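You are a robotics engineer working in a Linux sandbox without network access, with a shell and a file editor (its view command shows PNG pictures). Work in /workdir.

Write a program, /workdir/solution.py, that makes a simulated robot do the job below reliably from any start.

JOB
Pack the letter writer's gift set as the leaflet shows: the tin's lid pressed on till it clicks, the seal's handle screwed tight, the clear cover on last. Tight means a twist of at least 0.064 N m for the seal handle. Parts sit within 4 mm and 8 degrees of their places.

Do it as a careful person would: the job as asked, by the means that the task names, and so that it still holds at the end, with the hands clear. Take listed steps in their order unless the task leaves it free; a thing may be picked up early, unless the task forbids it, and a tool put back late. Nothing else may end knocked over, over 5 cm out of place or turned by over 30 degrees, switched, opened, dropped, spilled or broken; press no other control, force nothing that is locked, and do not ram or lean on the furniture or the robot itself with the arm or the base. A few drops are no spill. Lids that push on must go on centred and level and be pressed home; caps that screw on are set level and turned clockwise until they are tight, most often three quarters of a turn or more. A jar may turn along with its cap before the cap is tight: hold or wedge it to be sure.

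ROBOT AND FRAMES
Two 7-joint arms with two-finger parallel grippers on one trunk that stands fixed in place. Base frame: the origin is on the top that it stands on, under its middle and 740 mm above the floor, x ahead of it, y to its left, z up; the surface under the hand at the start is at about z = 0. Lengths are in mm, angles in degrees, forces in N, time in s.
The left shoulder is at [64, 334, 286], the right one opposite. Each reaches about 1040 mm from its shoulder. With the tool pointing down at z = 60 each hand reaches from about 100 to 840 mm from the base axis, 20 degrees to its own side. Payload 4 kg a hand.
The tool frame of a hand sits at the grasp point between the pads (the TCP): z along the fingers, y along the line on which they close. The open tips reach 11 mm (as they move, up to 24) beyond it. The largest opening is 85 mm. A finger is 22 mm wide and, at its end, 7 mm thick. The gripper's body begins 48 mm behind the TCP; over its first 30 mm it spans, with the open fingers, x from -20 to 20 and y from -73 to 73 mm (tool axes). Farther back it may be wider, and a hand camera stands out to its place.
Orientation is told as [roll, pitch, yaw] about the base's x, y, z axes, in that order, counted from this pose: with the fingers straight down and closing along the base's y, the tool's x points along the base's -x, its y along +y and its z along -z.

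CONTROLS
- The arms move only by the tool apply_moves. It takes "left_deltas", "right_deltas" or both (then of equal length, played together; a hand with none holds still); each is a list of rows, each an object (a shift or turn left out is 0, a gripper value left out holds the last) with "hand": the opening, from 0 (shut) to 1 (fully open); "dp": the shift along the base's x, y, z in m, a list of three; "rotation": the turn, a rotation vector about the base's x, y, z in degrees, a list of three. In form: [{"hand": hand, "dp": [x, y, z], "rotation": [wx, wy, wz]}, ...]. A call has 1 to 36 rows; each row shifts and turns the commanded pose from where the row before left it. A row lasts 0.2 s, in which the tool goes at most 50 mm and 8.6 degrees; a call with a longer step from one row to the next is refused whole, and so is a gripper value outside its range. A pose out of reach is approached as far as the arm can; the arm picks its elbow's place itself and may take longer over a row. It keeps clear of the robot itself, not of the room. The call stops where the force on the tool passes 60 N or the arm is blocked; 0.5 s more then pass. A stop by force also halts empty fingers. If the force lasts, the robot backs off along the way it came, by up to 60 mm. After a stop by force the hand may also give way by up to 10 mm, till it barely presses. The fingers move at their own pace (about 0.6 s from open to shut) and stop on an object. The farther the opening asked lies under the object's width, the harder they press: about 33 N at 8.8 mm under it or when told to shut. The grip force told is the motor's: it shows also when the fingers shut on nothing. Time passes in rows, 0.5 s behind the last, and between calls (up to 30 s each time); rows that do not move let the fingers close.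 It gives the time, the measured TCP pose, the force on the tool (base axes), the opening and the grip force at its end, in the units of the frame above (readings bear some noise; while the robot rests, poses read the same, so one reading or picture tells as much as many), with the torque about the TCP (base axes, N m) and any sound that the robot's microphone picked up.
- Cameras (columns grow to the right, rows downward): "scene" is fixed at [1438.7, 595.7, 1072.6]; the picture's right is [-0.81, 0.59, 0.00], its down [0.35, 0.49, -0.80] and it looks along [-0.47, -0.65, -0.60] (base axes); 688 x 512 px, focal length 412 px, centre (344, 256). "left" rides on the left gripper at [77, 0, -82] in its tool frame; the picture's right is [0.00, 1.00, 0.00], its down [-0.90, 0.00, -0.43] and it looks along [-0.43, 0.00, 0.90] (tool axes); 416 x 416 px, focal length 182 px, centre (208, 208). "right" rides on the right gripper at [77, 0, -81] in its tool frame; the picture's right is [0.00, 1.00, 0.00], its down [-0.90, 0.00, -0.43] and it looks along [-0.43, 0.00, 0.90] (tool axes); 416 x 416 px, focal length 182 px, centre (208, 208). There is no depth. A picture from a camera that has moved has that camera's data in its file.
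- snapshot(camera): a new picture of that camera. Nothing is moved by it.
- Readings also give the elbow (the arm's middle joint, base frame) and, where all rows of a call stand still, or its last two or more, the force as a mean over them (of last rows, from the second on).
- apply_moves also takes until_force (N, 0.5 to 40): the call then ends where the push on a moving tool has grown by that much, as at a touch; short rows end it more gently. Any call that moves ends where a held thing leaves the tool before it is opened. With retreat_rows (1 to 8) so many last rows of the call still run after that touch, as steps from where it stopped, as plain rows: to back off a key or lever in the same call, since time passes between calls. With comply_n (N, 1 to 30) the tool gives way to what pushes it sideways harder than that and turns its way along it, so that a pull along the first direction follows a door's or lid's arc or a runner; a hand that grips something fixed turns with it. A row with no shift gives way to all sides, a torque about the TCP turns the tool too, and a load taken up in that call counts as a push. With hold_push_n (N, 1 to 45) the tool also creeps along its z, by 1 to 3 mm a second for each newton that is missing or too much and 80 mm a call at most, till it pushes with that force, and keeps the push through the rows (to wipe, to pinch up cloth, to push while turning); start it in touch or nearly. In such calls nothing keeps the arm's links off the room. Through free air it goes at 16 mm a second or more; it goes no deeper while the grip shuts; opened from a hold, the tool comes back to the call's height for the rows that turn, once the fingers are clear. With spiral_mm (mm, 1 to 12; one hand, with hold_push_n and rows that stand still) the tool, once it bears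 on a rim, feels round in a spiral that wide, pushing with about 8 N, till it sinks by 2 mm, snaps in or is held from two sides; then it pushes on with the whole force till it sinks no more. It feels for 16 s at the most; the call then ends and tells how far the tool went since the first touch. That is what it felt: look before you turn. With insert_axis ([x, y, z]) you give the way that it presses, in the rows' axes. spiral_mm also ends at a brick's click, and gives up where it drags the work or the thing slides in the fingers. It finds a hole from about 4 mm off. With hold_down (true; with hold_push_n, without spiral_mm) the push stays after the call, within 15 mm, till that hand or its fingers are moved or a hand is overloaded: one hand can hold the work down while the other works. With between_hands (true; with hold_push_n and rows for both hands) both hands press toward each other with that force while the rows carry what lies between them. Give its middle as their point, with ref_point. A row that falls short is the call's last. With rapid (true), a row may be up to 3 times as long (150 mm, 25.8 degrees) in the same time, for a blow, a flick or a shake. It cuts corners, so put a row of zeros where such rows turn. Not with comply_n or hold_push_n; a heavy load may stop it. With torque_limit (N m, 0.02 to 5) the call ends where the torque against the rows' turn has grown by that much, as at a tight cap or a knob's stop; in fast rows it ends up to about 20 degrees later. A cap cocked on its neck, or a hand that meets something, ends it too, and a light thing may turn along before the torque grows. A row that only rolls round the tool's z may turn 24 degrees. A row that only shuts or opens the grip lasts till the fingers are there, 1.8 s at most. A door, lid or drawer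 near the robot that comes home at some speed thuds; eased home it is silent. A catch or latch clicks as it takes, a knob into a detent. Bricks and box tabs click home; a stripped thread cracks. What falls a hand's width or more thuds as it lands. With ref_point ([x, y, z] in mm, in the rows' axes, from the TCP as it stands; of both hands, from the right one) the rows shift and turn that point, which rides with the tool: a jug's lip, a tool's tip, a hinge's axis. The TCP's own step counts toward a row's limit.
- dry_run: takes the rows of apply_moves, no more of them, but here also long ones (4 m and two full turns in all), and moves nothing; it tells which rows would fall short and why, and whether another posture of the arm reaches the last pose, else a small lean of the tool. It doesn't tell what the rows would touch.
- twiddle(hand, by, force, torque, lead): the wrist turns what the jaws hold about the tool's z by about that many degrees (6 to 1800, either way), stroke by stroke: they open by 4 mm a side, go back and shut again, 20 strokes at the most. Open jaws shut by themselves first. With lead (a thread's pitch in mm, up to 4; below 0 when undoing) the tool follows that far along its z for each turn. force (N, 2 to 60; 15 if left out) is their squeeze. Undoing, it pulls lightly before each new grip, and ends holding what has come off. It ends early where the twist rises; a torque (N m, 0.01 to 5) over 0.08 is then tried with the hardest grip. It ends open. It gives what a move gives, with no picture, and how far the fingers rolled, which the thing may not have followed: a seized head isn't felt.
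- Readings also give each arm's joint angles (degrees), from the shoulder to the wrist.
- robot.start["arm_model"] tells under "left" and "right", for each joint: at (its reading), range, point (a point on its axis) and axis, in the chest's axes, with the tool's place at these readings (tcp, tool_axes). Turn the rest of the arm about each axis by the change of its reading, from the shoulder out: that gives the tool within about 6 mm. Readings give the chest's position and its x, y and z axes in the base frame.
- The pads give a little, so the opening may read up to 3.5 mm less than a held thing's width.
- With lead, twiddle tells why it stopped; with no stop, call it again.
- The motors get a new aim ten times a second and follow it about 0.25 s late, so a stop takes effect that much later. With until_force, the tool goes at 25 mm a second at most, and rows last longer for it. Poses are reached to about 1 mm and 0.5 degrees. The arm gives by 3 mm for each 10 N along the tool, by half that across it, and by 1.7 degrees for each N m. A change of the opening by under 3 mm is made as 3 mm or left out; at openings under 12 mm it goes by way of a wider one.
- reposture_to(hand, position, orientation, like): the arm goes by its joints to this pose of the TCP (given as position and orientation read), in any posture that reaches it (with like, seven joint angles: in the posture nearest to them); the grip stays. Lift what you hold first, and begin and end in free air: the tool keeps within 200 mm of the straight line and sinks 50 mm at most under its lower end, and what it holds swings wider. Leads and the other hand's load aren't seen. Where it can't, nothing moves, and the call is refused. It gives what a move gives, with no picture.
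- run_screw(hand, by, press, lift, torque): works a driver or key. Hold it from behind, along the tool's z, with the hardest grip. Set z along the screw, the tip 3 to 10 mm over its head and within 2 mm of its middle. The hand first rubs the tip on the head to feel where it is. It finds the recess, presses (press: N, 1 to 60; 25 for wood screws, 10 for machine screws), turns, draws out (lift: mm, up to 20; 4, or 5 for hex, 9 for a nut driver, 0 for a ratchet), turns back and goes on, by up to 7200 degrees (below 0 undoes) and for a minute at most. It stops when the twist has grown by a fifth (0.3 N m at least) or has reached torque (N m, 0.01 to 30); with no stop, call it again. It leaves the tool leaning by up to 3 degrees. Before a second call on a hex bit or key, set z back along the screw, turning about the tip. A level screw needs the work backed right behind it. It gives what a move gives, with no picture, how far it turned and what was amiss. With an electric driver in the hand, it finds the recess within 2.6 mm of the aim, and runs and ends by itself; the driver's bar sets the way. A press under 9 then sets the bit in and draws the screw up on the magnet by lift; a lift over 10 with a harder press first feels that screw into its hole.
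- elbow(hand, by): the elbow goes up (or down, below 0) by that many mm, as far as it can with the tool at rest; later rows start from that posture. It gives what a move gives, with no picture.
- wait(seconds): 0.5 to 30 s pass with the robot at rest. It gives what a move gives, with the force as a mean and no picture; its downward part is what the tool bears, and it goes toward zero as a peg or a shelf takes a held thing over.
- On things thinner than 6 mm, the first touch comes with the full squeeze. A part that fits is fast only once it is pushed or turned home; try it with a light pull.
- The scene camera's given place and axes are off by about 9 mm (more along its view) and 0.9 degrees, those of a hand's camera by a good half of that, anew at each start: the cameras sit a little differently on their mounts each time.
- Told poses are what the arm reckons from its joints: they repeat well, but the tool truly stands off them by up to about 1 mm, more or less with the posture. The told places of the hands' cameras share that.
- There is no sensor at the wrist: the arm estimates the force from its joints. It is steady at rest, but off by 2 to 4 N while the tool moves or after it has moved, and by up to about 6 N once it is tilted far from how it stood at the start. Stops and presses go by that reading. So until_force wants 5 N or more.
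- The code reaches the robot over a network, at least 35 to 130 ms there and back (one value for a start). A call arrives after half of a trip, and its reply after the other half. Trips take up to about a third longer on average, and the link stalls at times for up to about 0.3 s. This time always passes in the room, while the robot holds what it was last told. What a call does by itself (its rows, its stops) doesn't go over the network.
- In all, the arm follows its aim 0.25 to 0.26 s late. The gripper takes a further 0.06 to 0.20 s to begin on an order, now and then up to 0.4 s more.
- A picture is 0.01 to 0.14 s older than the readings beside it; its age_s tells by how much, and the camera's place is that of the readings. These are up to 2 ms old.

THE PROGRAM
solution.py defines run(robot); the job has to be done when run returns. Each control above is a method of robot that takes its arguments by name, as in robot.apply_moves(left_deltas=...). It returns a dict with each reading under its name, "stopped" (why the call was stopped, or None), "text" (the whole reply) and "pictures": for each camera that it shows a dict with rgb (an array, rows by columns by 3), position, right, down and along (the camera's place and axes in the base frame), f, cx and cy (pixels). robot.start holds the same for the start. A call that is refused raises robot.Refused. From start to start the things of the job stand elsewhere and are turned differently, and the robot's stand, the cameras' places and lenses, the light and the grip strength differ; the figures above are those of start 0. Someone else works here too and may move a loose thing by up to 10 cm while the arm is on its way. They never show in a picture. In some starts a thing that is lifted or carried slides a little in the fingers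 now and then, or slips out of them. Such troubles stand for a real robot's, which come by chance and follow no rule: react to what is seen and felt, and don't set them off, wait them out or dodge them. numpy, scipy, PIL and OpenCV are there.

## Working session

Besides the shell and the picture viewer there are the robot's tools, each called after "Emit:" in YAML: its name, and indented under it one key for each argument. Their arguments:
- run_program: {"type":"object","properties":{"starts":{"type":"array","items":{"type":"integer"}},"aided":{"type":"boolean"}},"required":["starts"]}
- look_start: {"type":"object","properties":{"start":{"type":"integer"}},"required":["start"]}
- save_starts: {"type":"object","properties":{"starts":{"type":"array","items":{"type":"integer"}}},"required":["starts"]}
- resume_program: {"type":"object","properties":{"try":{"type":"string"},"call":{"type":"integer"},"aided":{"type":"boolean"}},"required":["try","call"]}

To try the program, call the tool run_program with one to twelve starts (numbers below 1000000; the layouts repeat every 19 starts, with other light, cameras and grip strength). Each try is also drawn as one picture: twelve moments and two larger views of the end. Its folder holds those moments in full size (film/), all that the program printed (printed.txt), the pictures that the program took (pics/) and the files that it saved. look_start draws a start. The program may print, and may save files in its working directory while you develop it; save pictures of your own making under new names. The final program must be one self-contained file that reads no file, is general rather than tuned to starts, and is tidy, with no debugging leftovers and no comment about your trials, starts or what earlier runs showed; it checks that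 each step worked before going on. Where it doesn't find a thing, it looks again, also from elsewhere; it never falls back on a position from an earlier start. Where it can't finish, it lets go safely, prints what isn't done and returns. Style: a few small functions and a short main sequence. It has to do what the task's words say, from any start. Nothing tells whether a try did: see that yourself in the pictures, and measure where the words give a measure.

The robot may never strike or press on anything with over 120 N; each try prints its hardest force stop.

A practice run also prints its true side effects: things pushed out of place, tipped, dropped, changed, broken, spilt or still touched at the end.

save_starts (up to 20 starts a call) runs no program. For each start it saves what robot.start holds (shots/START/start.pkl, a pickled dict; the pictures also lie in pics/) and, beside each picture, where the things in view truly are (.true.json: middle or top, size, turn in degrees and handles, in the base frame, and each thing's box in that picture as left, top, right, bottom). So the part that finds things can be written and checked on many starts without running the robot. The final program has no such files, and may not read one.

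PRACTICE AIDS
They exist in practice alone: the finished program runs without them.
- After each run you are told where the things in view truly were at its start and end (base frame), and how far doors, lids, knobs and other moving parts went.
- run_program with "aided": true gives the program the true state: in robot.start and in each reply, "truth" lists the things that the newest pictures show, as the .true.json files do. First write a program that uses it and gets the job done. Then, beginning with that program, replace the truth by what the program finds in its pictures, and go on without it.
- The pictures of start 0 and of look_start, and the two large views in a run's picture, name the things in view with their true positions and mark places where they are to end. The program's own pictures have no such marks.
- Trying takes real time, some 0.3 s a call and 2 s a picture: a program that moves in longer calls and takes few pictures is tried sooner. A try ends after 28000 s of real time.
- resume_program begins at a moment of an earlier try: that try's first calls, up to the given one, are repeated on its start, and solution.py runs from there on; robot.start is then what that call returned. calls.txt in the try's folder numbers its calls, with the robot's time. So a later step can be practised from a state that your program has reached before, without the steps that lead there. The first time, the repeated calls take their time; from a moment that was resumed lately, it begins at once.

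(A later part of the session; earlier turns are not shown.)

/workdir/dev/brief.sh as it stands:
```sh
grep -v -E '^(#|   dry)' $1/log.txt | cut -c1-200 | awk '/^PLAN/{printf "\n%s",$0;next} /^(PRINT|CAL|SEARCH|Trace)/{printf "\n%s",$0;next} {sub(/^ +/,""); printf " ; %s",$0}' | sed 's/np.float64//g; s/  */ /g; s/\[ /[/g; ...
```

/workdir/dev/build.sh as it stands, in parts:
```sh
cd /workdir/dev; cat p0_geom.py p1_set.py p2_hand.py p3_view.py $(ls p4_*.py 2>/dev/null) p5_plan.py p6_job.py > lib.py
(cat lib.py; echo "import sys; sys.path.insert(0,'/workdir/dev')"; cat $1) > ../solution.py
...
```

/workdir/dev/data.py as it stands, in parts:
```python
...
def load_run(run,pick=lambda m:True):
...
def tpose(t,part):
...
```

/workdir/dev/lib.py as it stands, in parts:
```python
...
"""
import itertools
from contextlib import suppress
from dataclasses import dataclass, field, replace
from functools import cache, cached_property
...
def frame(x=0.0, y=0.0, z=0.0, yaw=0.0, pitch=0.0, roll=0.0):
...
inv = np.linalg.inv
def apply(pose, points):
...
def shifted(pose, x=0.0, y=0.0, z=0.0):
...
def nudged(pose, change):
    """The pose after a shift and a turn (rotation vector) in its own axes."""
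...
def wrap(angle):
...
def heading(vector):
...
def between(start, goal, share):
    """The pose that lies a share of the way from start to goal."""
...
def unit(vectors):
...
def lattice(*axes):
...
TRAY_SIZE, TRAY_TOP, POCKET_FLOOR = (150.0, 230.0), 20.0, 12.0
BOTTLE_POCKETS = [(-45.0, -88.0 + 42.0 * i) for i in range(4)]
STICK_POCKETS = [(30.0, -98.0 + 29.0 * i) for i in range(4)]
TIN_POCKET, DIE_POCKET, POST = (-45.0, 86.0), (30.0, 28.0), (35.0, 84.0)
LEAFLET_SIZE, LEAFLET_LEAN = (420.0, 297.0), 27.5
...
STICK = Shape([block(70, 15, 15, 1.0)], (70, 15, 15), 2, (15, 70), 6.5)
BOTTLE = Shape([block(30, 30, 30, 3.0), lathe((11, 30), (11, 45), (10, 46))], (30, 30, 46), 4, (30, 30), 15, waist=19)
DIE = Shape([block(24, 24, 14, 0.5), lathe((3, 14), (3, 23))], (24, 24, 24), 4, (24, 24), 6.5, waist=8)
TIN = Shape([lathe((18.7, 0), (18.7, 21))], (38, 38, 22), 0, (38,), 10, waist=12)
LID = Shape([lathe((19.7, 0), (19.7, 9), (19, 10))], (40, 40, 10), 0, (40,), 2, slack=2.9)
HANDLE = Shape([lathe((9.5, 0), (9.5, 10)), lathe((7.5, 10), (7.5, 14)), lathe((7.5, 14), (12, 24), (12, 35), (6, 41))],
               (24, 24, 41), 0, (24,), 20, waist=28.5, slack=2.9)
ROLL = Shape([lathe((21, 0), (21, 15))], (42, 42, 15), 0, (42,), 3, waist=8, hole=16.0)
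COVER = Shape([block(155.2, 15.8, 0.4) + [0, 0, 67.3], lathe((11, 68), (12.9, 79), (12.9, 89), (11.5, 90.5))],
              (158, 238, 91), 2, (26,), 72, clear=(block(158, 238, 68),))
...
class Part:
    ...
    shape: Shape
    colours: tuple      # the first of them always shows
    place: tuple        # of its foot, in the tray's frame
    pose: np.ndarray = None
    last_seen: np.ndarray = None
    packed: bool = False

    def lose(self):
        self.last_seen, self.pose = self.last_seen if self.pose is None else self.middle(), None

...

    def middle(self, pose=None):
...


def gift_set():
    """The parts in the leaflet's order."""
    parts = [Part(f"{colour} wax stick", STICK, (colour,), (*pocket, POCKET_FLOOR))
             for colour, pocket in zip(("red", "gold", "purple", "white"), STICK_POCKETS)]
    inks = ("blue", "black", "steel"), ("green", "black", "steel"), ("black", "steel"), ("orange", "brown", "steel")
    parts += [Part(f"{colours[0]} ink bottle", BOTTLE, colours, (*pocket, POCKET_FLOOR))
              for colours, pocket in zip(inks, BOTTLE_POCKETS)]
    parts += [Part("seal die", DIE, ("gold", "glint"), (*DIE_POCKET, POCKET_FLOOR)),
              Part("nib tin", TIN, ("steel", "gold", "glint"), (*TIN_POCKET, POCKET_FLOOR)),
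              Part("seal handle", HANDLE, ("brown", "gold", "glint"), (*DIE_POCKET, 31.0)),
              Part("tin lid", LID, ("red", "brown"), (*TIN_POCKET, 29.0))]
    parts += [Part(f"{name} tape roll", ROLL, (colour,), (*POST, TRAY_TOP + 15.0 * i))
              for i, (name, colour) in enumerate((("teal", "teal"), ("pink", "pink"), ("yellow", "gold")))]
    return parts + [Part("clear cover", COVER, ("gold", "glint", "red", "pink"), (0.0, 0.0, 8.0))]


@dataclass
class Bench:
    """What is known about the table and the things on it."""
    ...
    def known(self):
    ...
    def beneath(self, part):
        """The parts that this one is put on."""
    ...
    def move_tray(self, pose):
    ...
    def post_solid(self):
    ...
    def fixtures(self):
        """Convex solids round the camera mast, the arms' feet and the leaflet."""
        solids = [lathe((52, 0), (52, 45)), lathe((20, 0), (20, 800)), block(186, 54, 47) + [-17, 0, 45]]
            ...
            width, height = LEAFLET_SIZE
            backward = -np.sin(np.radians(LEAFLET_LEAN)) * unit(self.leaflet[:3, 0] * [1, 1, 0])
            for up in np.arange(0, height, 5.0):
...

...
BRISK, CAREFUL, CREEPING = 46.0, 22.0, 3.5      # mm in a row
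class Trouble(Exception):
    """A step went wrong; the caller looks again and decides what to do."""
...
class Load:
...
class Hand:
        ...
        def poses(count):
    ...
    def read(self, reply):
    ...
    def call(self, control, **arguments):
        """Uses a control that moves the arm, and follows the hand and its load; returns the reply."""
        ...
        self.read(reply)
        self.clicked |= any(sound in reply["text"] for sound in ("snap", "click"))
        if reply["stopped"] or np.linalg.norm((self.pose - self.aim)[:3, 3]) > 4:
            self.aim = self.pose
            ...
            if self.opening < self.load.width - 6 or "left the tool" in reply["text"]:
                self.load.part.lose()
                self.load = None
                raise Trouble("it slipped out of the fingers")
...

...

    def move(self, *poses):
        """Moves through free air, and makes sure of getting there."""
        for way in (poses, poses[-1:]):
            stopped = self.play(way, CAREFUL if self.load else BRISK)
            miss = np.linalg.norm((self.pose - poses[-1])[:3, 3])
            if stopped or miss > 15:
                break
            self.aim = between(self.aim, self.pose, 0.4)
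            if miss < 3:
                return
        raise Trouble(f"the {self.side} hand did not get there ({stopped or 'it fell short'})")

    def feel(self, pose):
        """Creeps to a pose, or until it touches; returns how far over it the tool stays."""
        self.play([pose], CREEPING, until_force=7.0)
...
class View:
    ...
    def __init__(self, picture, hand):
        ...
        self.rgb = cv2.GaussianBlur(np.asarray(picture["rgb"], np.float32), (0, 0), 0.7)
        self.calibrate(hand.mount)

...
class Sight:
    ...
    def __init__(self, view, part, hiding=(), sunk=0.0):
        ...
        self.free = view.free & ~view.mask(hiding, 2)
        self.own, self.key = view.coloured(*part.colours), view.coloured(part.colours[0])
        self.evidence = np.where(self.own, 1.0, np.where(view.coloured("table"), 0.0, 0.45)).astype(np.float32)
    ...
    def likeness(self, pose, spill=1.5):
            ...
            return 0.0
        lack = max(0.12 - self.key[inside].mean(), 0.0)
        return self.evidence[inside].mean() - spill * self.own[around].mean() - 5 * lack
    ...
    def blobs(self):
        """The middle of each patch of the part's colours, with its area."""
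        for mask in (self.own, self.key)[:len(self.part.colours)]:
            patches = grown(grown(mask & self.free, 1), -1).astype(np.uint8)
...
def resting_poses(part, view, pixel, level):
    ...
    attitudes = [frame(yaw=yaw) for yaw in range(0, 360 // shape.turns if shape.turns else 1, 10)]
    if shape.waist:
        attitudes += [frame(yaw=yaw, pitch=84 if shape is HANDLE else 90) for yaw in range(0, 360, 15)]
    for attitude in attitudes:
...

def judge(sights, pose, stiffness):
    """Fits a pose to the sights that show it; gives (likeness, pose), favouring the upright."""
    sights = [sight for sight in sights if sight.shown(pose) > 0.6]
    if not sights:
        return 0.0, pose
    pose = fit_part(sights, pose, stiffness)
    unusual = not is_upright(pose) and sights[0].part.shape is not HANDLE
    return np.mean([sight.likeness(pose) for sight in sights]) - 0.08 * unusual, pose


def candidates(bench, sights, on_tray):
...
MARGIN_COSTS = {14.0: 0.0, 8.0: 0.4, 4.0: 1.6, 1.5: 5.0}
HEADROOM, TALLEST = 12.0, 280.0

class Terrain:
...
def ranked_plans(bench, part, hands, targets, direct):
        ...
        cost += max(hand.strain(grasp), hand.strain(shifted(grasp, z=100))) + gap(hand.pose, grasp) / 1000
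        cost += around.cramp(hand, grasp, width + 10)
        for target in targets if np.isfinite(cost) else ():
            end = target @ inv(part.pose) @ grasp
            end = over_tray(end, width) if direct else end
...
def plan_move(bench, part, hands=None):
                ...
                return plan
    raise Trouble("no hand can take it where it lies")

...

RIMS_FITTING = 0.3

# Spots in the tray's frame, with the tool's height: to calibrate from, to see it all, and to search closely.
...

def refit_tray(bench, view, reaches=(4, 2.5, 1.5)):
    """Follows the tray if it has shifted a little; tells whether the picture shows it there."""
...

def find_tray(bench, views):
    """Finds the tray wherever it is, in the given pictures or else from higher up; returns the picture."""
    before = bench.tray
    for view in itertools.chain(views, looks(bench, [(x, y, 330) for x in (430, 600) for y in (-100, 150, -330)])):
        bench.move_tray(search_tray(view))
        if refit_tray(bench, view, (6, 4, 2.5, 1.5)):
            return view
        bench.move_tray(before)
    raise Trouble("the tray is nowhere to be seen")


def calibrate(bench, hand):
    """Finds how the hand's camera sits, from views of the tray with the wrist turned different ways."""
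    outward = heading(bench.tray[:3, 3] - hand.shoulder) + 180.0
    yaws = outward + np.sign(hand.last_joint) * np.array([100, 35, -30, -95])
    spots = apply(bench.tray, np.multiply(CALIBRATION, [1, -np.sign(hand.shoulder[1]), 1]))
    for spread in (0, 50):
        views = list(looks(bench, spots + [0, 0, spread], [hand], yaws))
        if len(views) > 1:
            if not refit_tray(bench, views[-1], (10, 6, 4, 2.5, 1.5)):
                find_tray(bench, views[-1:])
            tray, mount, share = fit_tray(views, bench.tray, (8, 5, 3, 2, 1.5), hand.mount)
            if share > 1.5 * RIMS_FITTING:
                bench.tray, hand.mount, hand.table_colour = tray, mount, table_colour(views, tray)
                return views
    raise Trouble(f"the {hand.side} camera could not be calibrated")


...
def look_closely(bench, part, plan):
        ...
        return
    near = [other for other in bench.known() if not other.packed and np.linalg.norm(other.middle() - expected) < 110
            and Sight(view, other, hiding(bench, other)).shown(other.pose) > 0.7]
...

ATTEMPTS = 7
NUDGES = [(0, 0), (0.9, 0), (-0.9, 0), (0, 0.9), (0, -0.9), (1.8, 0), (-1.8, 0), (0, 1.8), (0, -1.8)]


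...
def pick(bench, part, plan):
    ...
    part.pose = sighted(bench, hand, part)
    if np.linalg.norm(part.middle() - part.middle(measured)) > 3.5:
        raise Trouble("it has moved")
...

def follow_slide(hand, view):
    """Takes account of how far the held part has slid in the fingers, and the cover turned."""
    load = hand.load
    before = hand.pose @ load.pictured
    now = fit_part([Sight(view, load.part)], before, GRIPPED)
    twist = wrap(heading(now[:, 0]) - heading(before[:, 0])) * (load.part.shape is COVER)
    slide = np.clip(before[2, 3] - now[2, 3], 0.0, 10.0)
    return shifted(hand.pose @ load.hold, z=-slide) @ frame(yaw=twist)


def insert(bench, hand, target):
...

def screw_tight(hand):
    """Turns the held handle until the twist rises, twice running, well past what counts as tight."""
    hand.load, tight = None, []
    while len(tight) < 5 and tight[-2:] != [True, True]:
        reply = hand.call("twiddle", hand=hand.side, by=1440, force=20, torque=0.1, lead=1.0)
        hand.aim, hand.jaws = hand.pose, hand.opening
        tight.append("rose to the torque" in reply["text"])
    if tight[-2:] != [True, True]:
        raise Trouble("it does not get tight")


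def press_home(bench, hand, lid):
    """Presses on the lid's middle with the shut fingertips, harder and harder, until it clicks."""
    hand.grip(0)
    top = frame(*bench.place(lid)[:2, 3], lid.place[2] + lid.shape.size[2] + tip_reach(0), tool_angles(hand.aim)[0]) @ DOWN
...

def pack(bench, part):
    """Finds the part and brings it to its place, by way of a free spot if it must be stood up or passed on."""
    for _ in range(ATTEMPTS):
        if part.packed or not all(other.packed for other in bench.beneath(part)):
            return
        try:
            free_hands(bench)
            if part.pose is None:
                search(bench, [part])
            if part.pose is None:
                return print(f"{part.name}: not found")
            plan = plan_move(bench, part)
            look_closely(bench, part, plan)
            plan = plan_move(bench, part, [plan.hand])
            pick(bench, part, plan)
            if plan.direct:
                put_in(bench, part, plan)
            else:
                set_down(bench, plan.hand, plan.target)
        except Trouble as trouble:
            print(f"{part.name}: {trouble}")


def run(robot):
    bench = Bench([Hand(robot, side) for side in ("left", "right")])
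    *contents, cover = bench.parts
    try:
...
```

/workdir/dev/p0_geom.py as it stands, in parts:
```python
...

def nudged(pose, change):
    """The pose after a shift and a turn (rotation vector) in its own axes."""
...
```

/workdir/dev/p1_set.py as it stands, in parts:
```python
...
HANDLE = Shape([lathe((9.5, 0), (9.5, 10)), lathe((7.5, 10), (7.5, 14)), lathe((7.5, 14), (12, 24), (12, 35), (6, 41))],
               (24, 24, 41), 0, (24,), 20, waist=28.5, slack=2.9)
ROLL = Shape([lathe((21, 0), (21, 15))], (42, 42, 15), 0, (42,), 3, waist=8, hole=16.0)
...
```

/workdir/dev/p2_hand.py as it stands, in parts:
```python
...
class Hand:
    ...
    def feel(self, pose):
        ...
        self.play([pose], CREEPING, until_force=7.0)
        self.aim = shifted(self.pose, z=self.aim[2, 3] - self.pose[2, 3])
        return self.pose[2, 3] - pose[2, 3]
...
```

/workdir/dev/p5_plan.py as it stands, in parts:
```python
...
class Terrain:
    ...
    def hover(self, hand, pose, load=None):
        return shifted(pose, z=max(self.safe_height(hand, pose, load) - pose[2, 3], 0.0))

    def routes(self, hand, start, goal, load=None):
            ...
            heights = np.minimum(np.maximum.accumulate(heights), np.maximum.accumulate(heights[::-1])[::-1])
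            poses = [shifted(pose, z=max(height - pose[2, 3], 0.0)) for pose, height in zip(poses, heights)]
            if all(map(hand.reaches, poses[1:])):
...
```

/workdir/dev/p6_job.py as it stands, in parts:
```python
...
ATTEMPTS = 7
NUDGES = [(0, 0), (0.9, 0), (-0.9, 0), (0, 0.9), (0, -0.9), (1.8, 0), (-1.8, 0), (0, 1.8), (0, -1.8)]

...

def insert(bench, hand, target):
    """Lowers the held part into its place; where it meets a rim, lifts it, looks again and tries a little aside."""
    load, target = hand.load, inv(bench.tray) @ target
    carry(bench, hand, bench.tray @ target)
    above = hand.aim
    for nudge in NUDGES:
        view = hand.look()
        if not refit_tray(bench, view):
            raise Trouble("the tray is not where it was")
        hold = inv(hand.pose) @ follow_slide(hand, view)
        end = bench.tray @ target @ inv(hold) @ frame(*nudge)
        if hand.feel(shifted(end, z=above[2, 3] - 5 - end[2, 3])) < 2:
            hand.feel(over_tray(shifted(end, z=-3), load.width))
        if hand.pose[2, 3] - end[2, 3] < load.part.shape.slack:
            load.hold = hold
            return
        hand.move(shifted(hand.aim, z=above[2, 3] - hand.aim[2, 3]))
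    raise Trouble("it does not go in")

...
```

```bash
cd /workdir/dev; cat > ed.py <<'E'
def sub(f,a,b,n=1):
    s=open('/workdir/dev/'+f).read(); assert s.count(a)>=1,(f,a); assert n!=1 or s.count(a)==1,(f,a,s.count(a)); open('/workdir/dev/'+f,'w').write(s.replace(a,b))
def func(f,name,new,end=None):
    import re
    s=open('/workdir/dev/'+f).read(); m=re.search(r'^( *)def '+name+r'\(',s,re.M); ind=m.group(1)
    e=re.compile(r'\n+(?= {0,%d}\S)'%len(ind)).search(s,s.index('\n',m.start())+1)
    j=e.start() if e else len(s.rstrip('\n'))
    open('/workdir/dev/'+f,'w').write(s[:m.start()]+new.strip('\n')+s[j:])
E
python3 - <<'E'
from ed import *
sub('p1_set.py',"backward = -np.sin(np.radians(LEAFLET_LEAN)) * unit(","backward = -0.61 * unit(")
sub('p1_set.py',"the arms' feet and the leaflet.","the arms' feet and the leaflet, which stands like a tent.")
sub('p1_set.py',"    colours: tuple      # the first of them always shows\n","    marks: tuple        # colours of which one always shows\n    colours: tuple      # its other colours\n")
sub('p1_set.py',"    packed: bool = False\n","    packed: bool = False\n    failed: list = field(default_factory=list)      # plans that went wrong\n")
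func('p1_set.py','gift_set','''
def gift_set():
    """The parts in the leaflet's order."""
    brass, glass = ("gold", "glint"), ("black", "steel")
    parts = [Part(f"{colour} wax stick", STICK, (colour,), (), (*pocket, POCKET_FLOOR))
             for colour, pocket in zip(("red", "gold", "purple", "white"), STICK_POCKETS)]
    inks = ("blue", glass), ("green", glass), ("black", glass), ("orange", ("brown", "steel"))
    parts += [Part(f"{ink} ink bottle", BOTTLE, (ink,), colours, (*pocket, POCKET_FLOOR))
              for (ink, colours), pocket in zip(inks, BOTTLE_POCKETS)]
    parts += [Part("seal die", DIE, brass, (), (*DIE_POCKET, POCKET_FLOOR)),
              Part("nib tin", TIN, brass, ("steel",), (*TIN_POCKET, POCKET_FLOOR)),
              Part("seal handle", HANDLE, ("brown",), brass, (*DIE_POCKET, 31.0)),
              Part("tin lid", LID, ("red",), ("brown",), (*TIN_POCKET, 29.0))]
    parts += [Part(f"{name} tape roll", ROLL, (colour,), (), (*POST, TRAY_TOP + 15.0 * i))
              for i, (name, colour) in enumerate((("teal", "teal"), ("pink", "pink"), ("yellow", "gold")))]
    return parts + [Part("clear cover", COVER, brass, ("red", "pink"), (0.0, 0.0, 8.0))]
''')
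sub('p4_parts.py',"self.own, self.key = view.coloured(*part.colours), view.coloured(part.colours[0])","self.own, self.marks = view.coloured(*part.marks, *part.colours), view.coloured(*part.marks)")
sub('p4_parts.py',"lack = max(0.12 - self.key[inside].mean(), 0.0)","lack = max(0.12 - self.marks[inside].mean(), 0.0) * (is_upright(pose) or self.part.shape is not TIN)")
sub('p4_parts.py',"for mask in (self.own, self.key)[:len(self.part.colours)]:","for mask in (self.own, self.marks) if self.part.colours else (self.own,):")
sub('p4_parts.py',"    if shape.waist:\n        attitudes","    if shape is HANDLE or shape.waist and part.last_seen is not None:\n        attitudes")
func('p4_parts.py','judge','''
def judge(sights, pose, stiffness):
    """Fits a pose to the sights that show it; gives (likeness, pose), favouring the upright."""
    sights = [sight for sight in sights if sight.shown(pose) > 0.6]
    if not sights:
        return 0.0, pose
    pose = fit_part(sights, pose, stiffness)
    unusual = not is_upright(pose) and sights[0].part.shape is not HANDLE
    return np.mean([sight.likeness(pose) * (sight.shown(pose) > 0.5) for sight in sights]) - 0.08 * unusual, pose
''')
sub('p2_hand.py','''np.linalg.norm((self.pose - self.aim)[:3, 3]) > 4:''','''np.linalg.norm((self.pose - self.aim)[:3, 3]) > 15:''')
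func('p2_hand.py','move','''
    def move(self, *poses):
        """Moves through free air, and makes sure of getting there."""
        for way in (poses, poses[-1:], poses[-1:]):
            stopped = self.play(way, CAREFUL if self.load else BRISK)
            miss = np.linalg.norm((self.pose - poses[-1])[:3, 3])
            if stopped or miss > 15:
                break
            if miss < 2.5:
                self.aim = between(self.aim, self.pose, 0.4)
                return
        self.aim = self.pose
        raise Trouble(f"the {self.side} hand did not get there ({stopped or 'it fell short'})")
''')
sub('p2_hand.py','''any(sound in reply["text"] for sound in ("snap", "click"))''','''any(sound in reply["text"].partition("heard")[2] for sound in ("snap", "click"))''')
sub('p5_plan.py',"HEADROOM, TALLEST = 12.0, 280.0","HEADROOM, TALLEST = 15.0, 280.0")
sub('p5_plan.py',"        cost += around.cramp(hand, grasp, width + 10)\n","        cost += around.cramp(hand, grasp, width + 10)\n        cost += 2 * sum(plan.hand is hand and np.abs(plan.grasp - grasp)[:3, :3].max() < 0.2 for plan in part.failed)\n")
sub('p5_plan.py','''    raise Trouble("no hand can take it where it lies")''','''    part.lose()
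    raise Trouble("no hand can take it where it lies")''')
sub('p6_job.py',"RIMS_FITTING = 0.3\n","RIMS_FITTING = 0.5\n")
func('p6_job.py','refit_tray','''
def refit_tray(bench, view, enough=RIMS_FITTING):
    """Follows the tray if it has shifted a little; tells whether the picture shows it there."""
    solids = [apply(part.pose, solid) for part in bench.known() for solid in part.shape.solids] + [bench.post_solid()]
    fits = []
    for change in lattice((0, -5, 5), (0, -5, 5), (0, -3, 3)):
        fits.append(fit_tray([view], nudged(bench.tray, level_change(*change)), (4, 2.5, 1.5), hiding=solids))
        if fits[-1][2] > 0.75:
            break
    tray, _, share = max(fits, key=lambda fit: fit[2])
    if share > enough:
        bench.move_tray(tray)
    return share > enough
''')
func('p6_job.py','find_tray','''
def find_tray(bench, views):
    """Finds the tray wherever it is, in the given pictures or else from higher up; returns the picture."""
    before = bench.tray
    for view in itertools.chain(views, looks(bench, [(x, y, 330) for x in (430, 600) for y in (-100, 150, -330)])):
        bench.move_tray(search_tray(view))
        if refit_tray(bench, view, RIMS_FITTING if view.hand.mount.any() else 0.3):
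            return view
        bench.move_tray(before)
    raise Trouble("the tray is nowhere to be seen")
''')
func('p6_job.py','calibrate','''
def calibrate(bench, hand):
    """Finds how the hand's camera sits, from views of the tray with the wrist turned different ways."""
    for rise in (0, 20, 50):
        outward = heading(bench.tray[:3, 3] - hand.shoulder) + 180.0
        yaws = outward + np.copysign(1, hand.last_joint) * np.array([100, 35, -30, -95])
        spots = apply(bench.tray, np.multiply(CALIBRATION, [1, -np.sign(hand.shoulder[1]), 1]))
        views = list(looks(bench, spots + [0, 0, rise], [hand], yaws))
        if len(views) > 1:
            tray, mount, share = fit_tray(views, bench.tray, (10, 8, 5, 3, 2, 1.5), hand.mount)
            if share > 0.7:
                bench.tray, hand.mount, hand.table_colour = tray, mount, table_colour(views, tray)
                return views
        find_tray(bench, reversed(views))
    raise Trouble(f"the {hand.side} camera could not be calibrated")
''')
sub('p6_job.py',"- expected) < 110","- expected) < 150")
sub('p6_job.py',"part.middle(measured)) > 3.5","part.middle(measured)) > 4.5")
func('p6_job.py','follow_slide','''
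def follow_slide(hand, view):
    """The held part's pose, by how far it has slid in the fingers and, for the cover, turned."""
    load = hand.load
    sight, before = Sight(view, load.part), hand.pose @ load.pictured
    fits = [fit_part([sight], shifted(before, z=-slide), GRIPPED) for slide in range(0, 17, 4)]
    now = max(fits, key=lambda pose: sight.likeness(pose) + 0.004 * pose[2, 3])
    twist = wrap(heading(now[:, 0]) - heading(before[:, 0])) * (load.part.shape is COVER)
    return shifted(hand.pose @ load.hold, z=min(now[2, 3] - before[2, 3], 0.0)) @ frame(yaw=twist)
''')
func('p6_job.py','screw_tight','''
def screw_tight(hand):
    """Turns the held handle until the twist is well past tight; a stop before the thread's end is tried again."""
    hand.load, turned, was_tight = None, 0.0, False
    for _ in range(5):
        text = hand.call("twiddle", hand=hand.side, by=1440, force=15, torque=0.1, lead=1.0)["text"]
        hand.aim, hand.jaws = hand.pose, hand.opening
        rolled, tight = float(re.search(r"rolled: ([-\\d.]+)", text)[1]), "rose to the torque" in text
        turned += rolled
        if tight and (turned > THREAD or was_tight and rolled < 20):
            return
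        was_tight = tight
    raise Trouble("it does not get tight")
''')
sub('p6_job.py',"ATTEMPTS = 7\n","ATTEMPTS = 7\nTHREAD = 1000.0     # degrees that the handle turns, at least, before it is tight\n")
sub('p0_geom.py',"import itertools\n","import itertools\nimport re\n")
func('p6_job.py','pack','''
def pack(bench, part):
    """Finds the part and brings it to its place, by way of a free spot if it must be stood up or passed on."""
    for _ in range(ATTEMPTS):
        if part.packed or not all(other.packed for other in bench.beneath(part)):
            return
        plan = None
        try:
            free_hands(bench)
            if part.pose is None:
                search(bench, [part])
            if part.pose is None:
                return print(f"{part.name}: not found")
            plan = plan_move(bench, part)
            look_closely(bench, part, plan)
            plan = plan_move(bench, part, [plan.hand])
            pick(bench, part, plan)
            if plan.direct:
                put_in(bench, part, plan)
            else:
                set_down(bench, plan.hand, plan.target)
        except Trouble as trouble:
            print(f"{part.name}: {trouble}")
            if plan and part.pose is not None:
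                part.failed.append(plan)
''')
E
sh build.sh main.py; grep -n "THREAD\|heard" lib.py; grep -h -o "heard.*" /workdir/runs/0*/log.txt | sort | uniq -c
cat > t18.py <<'E'
from data import *
import sys,types
for run in sys.argv[1:]:
    V=load_run(run,lambda m:m['tag'] in('above','sighted')); b=Bench([]); out={}
    for v in V:
        if v.meta['tag']!='above': continue
        tr=v.meta['truth']; p=min((p for p in b.parts if p.name in tr),key=lambda p:np.linalg.norm(np.array(tr[p.name]['centre'])-apply(v.tool,[0,0,15])))
        T=tpose(tr[p.name],p); T[2,3]=tr[p.name]['centre'][2]-p.shape.size[2]/2; res=[]
        for dz in (0,3,6,10,14):
            hold=inv(v.tool)@shifted(T,z=dz); h=types.SimpleNamespace(pose=v.tool,load=Load(p,0,hold,hold))
            res.append(round(float(follow_slide(h,v)[2,3]-T[2,3]),1))
        print(run[-2:],p.name[:10].ljust(10),res,round(Sight(v,p).likeness(T),2))
E
python3 t18.py 010_start0 010_start7 010_start15 | column -c 200
```

```text
384:        self.clicked |= any(sound in reply["text"].partition("heard")[2] for sound in ("snap", "click"))
1129:THREAD = 1000.0     # degrees that the handle turns, at least, before it is tight
1222:        if tight and (turned > THREAD or was_tight and rolled < 20):
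      5 heard: snapbash: column: command not found
Exception ignored on flushing sys.stdout:
BrokenPipeError: [Errno 32] Broken pipe
```

```bash
cd /workdir/dev; python3 t18.py 010_start0 010_start7 010_start15 | paste - - -
```

```text
t0 red wax st [-2.5, -2.5, -0.5, -0.5, -0.5] 0.83	t0 gold wax s [-1.4, -1.4, -1.4, -1.4, -1.4] 0.97	t0 purple wax [-1.5, -1.0, -1.2, -0.2, -0.2] 0.98
t0 white wax  [-1.9, -1.8, -1.9, -1.9, -1.9] 0.72	t0 blue ink b [-1.2, -1.2, -1.2, -1.2, -1.2] 0.87	t0 blue ink b [-2.1, -2.2, -2.1, -2.1, -2.1] 0.84
t0 blue ink b [-1.0, -1.0, -1.1, -1.1, -1.1] 0.9	t0 blue ink b [-2.4, -2.4, -2.4, -2.4, -2.4] 0.84	t0 blue ink b [-1.5, -1.6, -1.5, -1.5, -1.5] 0.89
t0 blue ink b [-2.0, -2.0, -1.9, -1.9, -1.9] 0.87	t0 blue ink b [-1.5, -1.5, -1.5, -1.5, -1.5] 0.87	t0 blue ink b [-2.4, -2.4, -1.9, -1.9, -1.9] 0.9
t0 blue ink b [-2.3, -2.3, -2.3, -2.3, -2.3] 0.89	t0 blue ink b [-1.5, -1.4, -1.5, -1.5, -1.5] 0.69	t0 green ink  [0.0, 0.9, 0.9, 0.9, 0.9] 0.49
t0 black ink  [0.0, 1.4, 1.6, 9.5, 9.5] 0.45	t0 orange ink [0.0, 1.1, 1.2, 1.2, 1.2] 0.63	t0 seal die   [0.0, 2.8, 2.8, 2.8, 2.8] 0.66
t0 nib tin    [0.0, 0.3, 0.2, 0.2, 0.3] 0.57	t0 seal handl [-0.7, -0.9, 6.0, 10.0, 12.7] 0.27	t0 tin lid    [-0.0, 0.6, 0.6, 0.6, 0.6] 0.9
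t0 tin lid    [0.0, 0.4, 0.4, 0.4, 0.4] 0.9	t0 teal tape  [-0.7, -0.7, -0.7, -0.7, -0.7] 0.91	t0 pink tape  [-1.1, -1.1, -1.1, -1.1, -1.1] 0.85
t0 yellow tap [-1.0, -1.1, -1.0, -1.0, -1.0] 0.89	t0 clear cove [-0.7, -0.7, 1.1, 1.1, 1.1] 0.89	t7 red wax st [-0.0, 0.0, 0.0, 0.0, 0.0] 0.9
t7 gold wax s [0.0, 0.4, 6.0, 8.2, 8.2] 0.93	t7 purple wax [0.0, 1.2, 1.6, 1.6, 1.6] 0.96	t7 white wax  [0.0, 3.0, 4.3, 4.3, 4.3] 0.7
t7 blue ink b [-0.7, -0.7, -0.7, -0.7, -0.7] 0.79	t7 green ink  [0.0, 1.0, 0.9, 0.9, 0.9] 0.77	t7 black ink  [-0.0, 1.5, 1.5, 1.5, 1.5] 0.88
t7 orange ink [-0.8, -0.8, -0.8, -0.8, -0.8] 0.66	t7 seal die   [-0.1, -0.1, -0.1, -0.1, -0.1] 0.91	t7 seal handl [-4.6, -0.6, 0.3, 0.3, 0.3] 0.11
t7 seal handl [0.0, 0.4, 0.4, 0.4, 0.4] 0.26	t7 teal tape  [-0.0, 1.2, 1.2, 1.2, 1.2] 0.91	t7 teal tape  [-0.0, 2.0, 1.9, 2.0, 2.0] 0.91
t7 pink tape  [0.0, 1.1, 1.0, 1.1, 1.1] 0.93	t7 yellow tap [-0.0, 1.4, 1.4, 1.4, 1.4] 0.92	15 red wax st [-1.6, -1.6, -1.6, -1.6, -1.6] 0.98
15 gold wax s [-1.9, -1.9, -1.9, -1.9, -1.9] 0.98	15 purple wax [0.0, 0.9, 0.9, 0.9, 0.9] 0.97	15 white wax  [-1.8, -1.8, -1.8, -1.8, -1.8] 0.77
15 blue ink b [-0.4, -0.3, -0.2, -0.2, -0.2] 0.53	15 green ink  [0.0, -0.4, 0.4, 0.4, 0.4] 0.78	15 black ink  [0.0, 1.4, 6.0, 7.1, 7.1] 0.77
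15 orange ink [-0.4, -0.4, -0.4, 10.0, 14.0] 0.48	15 seal die   [0.0, 0.3, 0.3, 0.3, 0.3] 0.97	15 seal handl [-0.7, -1.1, 6.0, 10.0, 14.0] 0.3
15 teal tape  [0.0, 1.2, 1.2, 1.2, 1.2] 0.92	15 pink tape  [0.0, 1.1, 1.1, 1.1, 1.1] 0.96	15 yellow tap [0.0, 0.4, 0.4, 0.4, 0.4] 0.97
```

```bash
cd /workdir/dev; cat > t18.py <<'E'
from data import *
import sys,types
def share(s,pose):
    pts,found,n=s.edges(pose,2)
    points, normals = map(np.vstack, zip(*[outline(s.view, solid, pose) for solid in s.solids])); px=s.view.project(apply(pose,points))
    tot=(within(s.free,px)&~within(s.silhouette(pose),px+2*normals)).sum()
    d=((s.view.project(apply(pose,pts))-found)*n).sum(1)
    return (np.abs(d-np.median(d))<0.7).sum()/max(tot,1) if len(d) else 0
def photo(g,v,p,before_hold,slide):
    # colours of the part's surface in the grasp picture against the new picture
    pass
rows=[]
for run in sys.argv[1:]:
    V=load_run(run,lambda m:m['tag'] in('above','sighted','grasp')); b=Bench([]); g=None
    for v in V:
        if v.meta['tag']!='above': g=v; continue
        tr=v.meta['truth']; p=min((p for p in b.parts if p.name in tr),key=lambda p:np.linalg.norm(np.array(tr[p.name]['centre'])-apply(v.tool,[0,0,15])))
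        if g.hand.side!=v.hand.side: continue
        t0=g.meta['truth'][p.name]; T0=tpose(t0,p); T0[2,3]=0
        pic=inv(g.tool)@fit_part([Sight(g,p)],T0,RESTING); before=v.tool@pic
        true=before[2,3]-(tr[p.name]['centre'][2]-(t0['centre'][2]-0))
        s=Sight(v,p); fits=[]
        for dz in range(-12,17,4):
            q=fit_part([s],shifted(before,z=-true-dz),GRIPPED); fits.append((before[2,3]-q[2,3]-true,s.likeness(q),s.likeness(q,0),share(s,q)))
        rows.append((run[-2:],p.name[:10],true,np.array(fits)))
pickle.dump(rows,open('/tmp/slide.pkl','wb'))
E
python3 t18.py 010_start0 010_start7 010_start15 009_start4 009_start9 009_start15 008; python3 - <<'E'
import pickle,numpy as np
rows=pickle.load(open('/tmp/slide.pkl','rb')); print(len(rows))
for name,w in dict(L=(1,0,0),L0=(0,1,0),S=(0,0,1),LS=(1,0,1),L0S=(0,1,1),mix=(.5,.5,1),mix2=(.5,.5,.5),m3=(.3,.7,2)).items():
    e=np.array([f[np.argmax(f[:,1:]@w),0] for *_,f in rows]); print(name,(abs(e)>2).sum(),(abs(e)>3).sum(),np.round(np.median(abs(e)),2),[(r[0],r[1],round(float(x),1)) for r,x in zip(rows,e) if abs(x)>2])
E
```

```text
54
L 7 6 0.8 [('t0', 'black ink ', -7.5), ('t0', 'seal handl', -12.8), ('t7', 'white wax ', -4.3), ('t7', 'black ink ', -2.1), ('t7', 'seal handl', 3.4), ('15', 'black ink ', -6.0), ('15', 'orange ink', -15.1)]
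L0 4 3 0.61 [('t7', 'white wax ', -4.3), ('t7', 'black ink ', -2.1), ('t7', 'orange ink', 13.1), ('15', 'orange ink', 5.8)]
S 3 3 0.65 [('t0', 'black ink ', -7.5), ('t7', 'white wax ', 11.9), ('15', 'seal die', -13.9)]
LS 2 2 0.59 [('t0', 'black ink ', -7.5), ('t7', 'white wax ', -4.3)]
L0S 3 3 0.66 [('t0', 'black ink ', -7.5), ('t7', 'white wax ', 11.9), ('15', 'seal die', -13.9)]
mix 3 3 0.66 [('t0', 'black ink ', -7.5), ('t7', 'white wax ', -4.3), ('15', 'seal die', -13.9)]
mix2 2 2 0.59 [('t0', 'black ink ', -7.5), ('t7', 'white wax ', -4.3)]
m3 3 3 0.66 [('t0', 'black ink ', -7.5), ('t7', 'white wax ', 11.9), ('15', 'seal die', -13.9)]
```

```bash
cd /workdir/dev; python3 - <<'E'
from ed import *
func('p6_job.py','follow_slide','''
def follow_slide(hand, view):
    """The held part's pose, by how far it has slid in the fingers and, for the cover, turned."""
    load = hand.load
    before = hand.pose @ load.pictured
    now = fit_part([Sight(view, load.part)], before, GRIPPED)
    twist = wrap(heading(now[:, 0]) - heading(before[:, 0])) * (load.part.shape is COVER)
    return shifted(hand.pose @ load.hold, z=min(now[2, 3] - before[2, 3], 0.0)) @ frame(yaw=twist)
''')
func('p6_job.py','insert','''
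def insert(bench, hand, target):
    """Lowers the held part into its place; where it meets a rim, lifts it, looks again and tries a little aside."""
    load, target = hand.load, inv(bench.tray) @ target
    carry(bench, hand, bench.tray @ target)
    above, deepest = hand.aim[2, 3], (target @ inv(load.hold))[2, 3] - 3
    for nudge in NUDGES:
        view = hand.look()
        if not refit_tray(bench, view):
            raise Trouble("the tray is not where it was")
        end = bench.tray @ target @ inv(follow_slide(hand, view)) @ hand.pose @ frame(*nudge)
        if hand.feel(at_height(end, above - 5)) < 2:
            hand.feel(over_tray(at_height(end, deepest), load.width))
        if hand.pose[2, 3] - end[2, 3] < load.part.shape.slack:
            return
        hand.move(at_height(hand.aim, above))
    raise Trouble("it does not go in")
''')
sub('p6_job.py',"NUDGES = [(0, 0), (0.9, 0), (-0.9, 0), (0, 0.9), (0, -0.9), (1.8, 0), (-1.8, 0), (0, 1.8), (0, -1.8)]","NUDGES = (0, 0), (1, 0), (-1, 0), (0, 1), (0, -1), (2, 0), (-2, 0)")
sub('p0_geom.py','''def nudged(''','''def at_height(pose, z):
    return shifted(pose, z=z - pose[2, 3])


def nudged(''')
sub('p1_set.py',"waist=28.5, slack=2.9","waist=28.5, slack=2.0")
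sub('p2_hand.py',"self.aim = shifted(self.pose, z=self.aim[2, 3] - self.pose[2, 3])","self.aim = at_height(self.pose, self.aim[2, 3])")
sub('p5_plan.py',"return shifted(pose, z=max(self.safe_height(hand, pose, load) - pose[2, 3], 0.0))","return at_height(pose, max(self.safe_height(hand, pose, load), pose[2, 3]))")
sub('p5_plan.py',"poses = [shifted(pose, z=max(height - pose[2, 3], 0.0)) for","poses = [at_height(pose, max(height, pose[2, 3])) for")
E
sh build.sh main.py; python3 t16.py "nib tin" 010_start7 010_start15 010_start0 009_start4 009_start9 | sed 's/np.float64//g';  python3 t3.py 010_start7 | sed 's/np.float64//g'
```

```text
010_start7 [164.0, 99.0, 11.0]
   0.61 [164.  99.  11.] 0 [(0.62), (0.49), (0.72)]
   0.52 [469.  18.  11.] 0 [(0.51), (0.55), (0.52), (0.34), (0.68)]
   0.22 [677. -79.  11.] 0 [(-0.05), (0.34), (0.38)]
   0.22 [516. -25.  11.] 0 [(0.31), (0.05), (0.31)]
010_start15 [575.0, -20.0, 11.0]
   0.53 [ 545. -136.   11.] 0 [(0.55), (0.52), (0.5)]
   0.41 [574. -19.  11.] 0 [(0.4), (0.73), (0.09)]
   0.31 [ 594. -269.   11.] 0 [(0.18), (0.43)]
   0.24 [612. 291.  11.] 0 [(0.22), (0.25)]
010_start0 [408.0, 197.0, 11.0]
   0.56 [551. 237.  11.] 0 [(0.58), (0.55), (0.54), (0.58)]
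   0.54 [408. 198.  11.] 0 [(0.67), (0.84), (0.61), (-0.1), (0.68)]
   0.42 [296. 305.  11.] 0 [(0.41), (0.34), (0.35), (0.34)]
   0.36 [ 640. -364.   11.] 0 [(0.62), (-0.26), (0.48), (0.58)]
009_start4 [323.0, 12.0, 11.0]
   0.53 [323.  13.  11.] 0 [(0.2), (0.25), (0.82), (0.84)]
   0.51 [ 764. -271.   11.] 0 [(0.58), (0.44)]
   0.35 [424. 175.  11.] 0 [(0.47), (0.32), (0.26)]
   0.33 [ 676. -172.   11.] 0 [(0.17), (0.32), (0.5)]
009_start9 [478.0, 86.0, 11.0]
   0.63 [478.  86.  11.] 0 [(0.51), (0.73), (0.57), (0.71)]
   0.59 [ 605. -133.   11.] 0 [(0.56), (0.59), (0.63)]
   0.38 [ 788. -218.   11.] 0 [(0.11), (0.42)]
   0.35 [258.  59.  11.] 0 [(0.33), (0.39), (0.36)]
010_start7 time 10.1
   red wax stic [-0.7 -0.3 -0.5 -0.4] 0.98 1.0
   gold wax sti [-0.3 -0.1 -0.5 -0.1] 0.98 0.99 0.99
   purple wax s [-0.4  0.2 -0.5  0.1] 0.99
   white wax st [-1.6 -0.5 -0.5  0.2] 0.98
   blue ink bot [-0.7  0.2 -0.  -0.8] 0.98 0.97 0.86
   green ink bo [-1.  -0.1  0.  -1. ] 0.93 0.99 0.89 0.86
   black ink bo [ 0.2  0.2 -0.   1.1] 0.69 0.66 0.64 0.77
   orange ink b [-1.  -0.2 -0.  -0.3] 0.89 0.94 0.83 0.91
   seal die [-0.2  0.2  0.  -0.6] 0.94 0.98 0.94 0.88
   nib tin [-0.3 -0.  -0.   0. ] 0.62 0.49 0.72
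   seal handle [-1.2  0.2 -0.4  0.3] 0.91 0.93 0.83
   tin lid [-0.2 -0.5 -0.   0. ] 0.59 0.91 0.9 0.74
   teal tape ro [-0.  -0.2 -0.5  0. ] 1.0 0.88
   pink tape ro [-1.4  0.7 -0.5  0. ] 0.96 1.0 0.96 0.89
   yellow tape  [-0.6  0.  -0.5  0. ] 0.88 0.99 0.82
   clear cover [-0.3 -0.2 -0.5  0.7] 0.95 0.88
```

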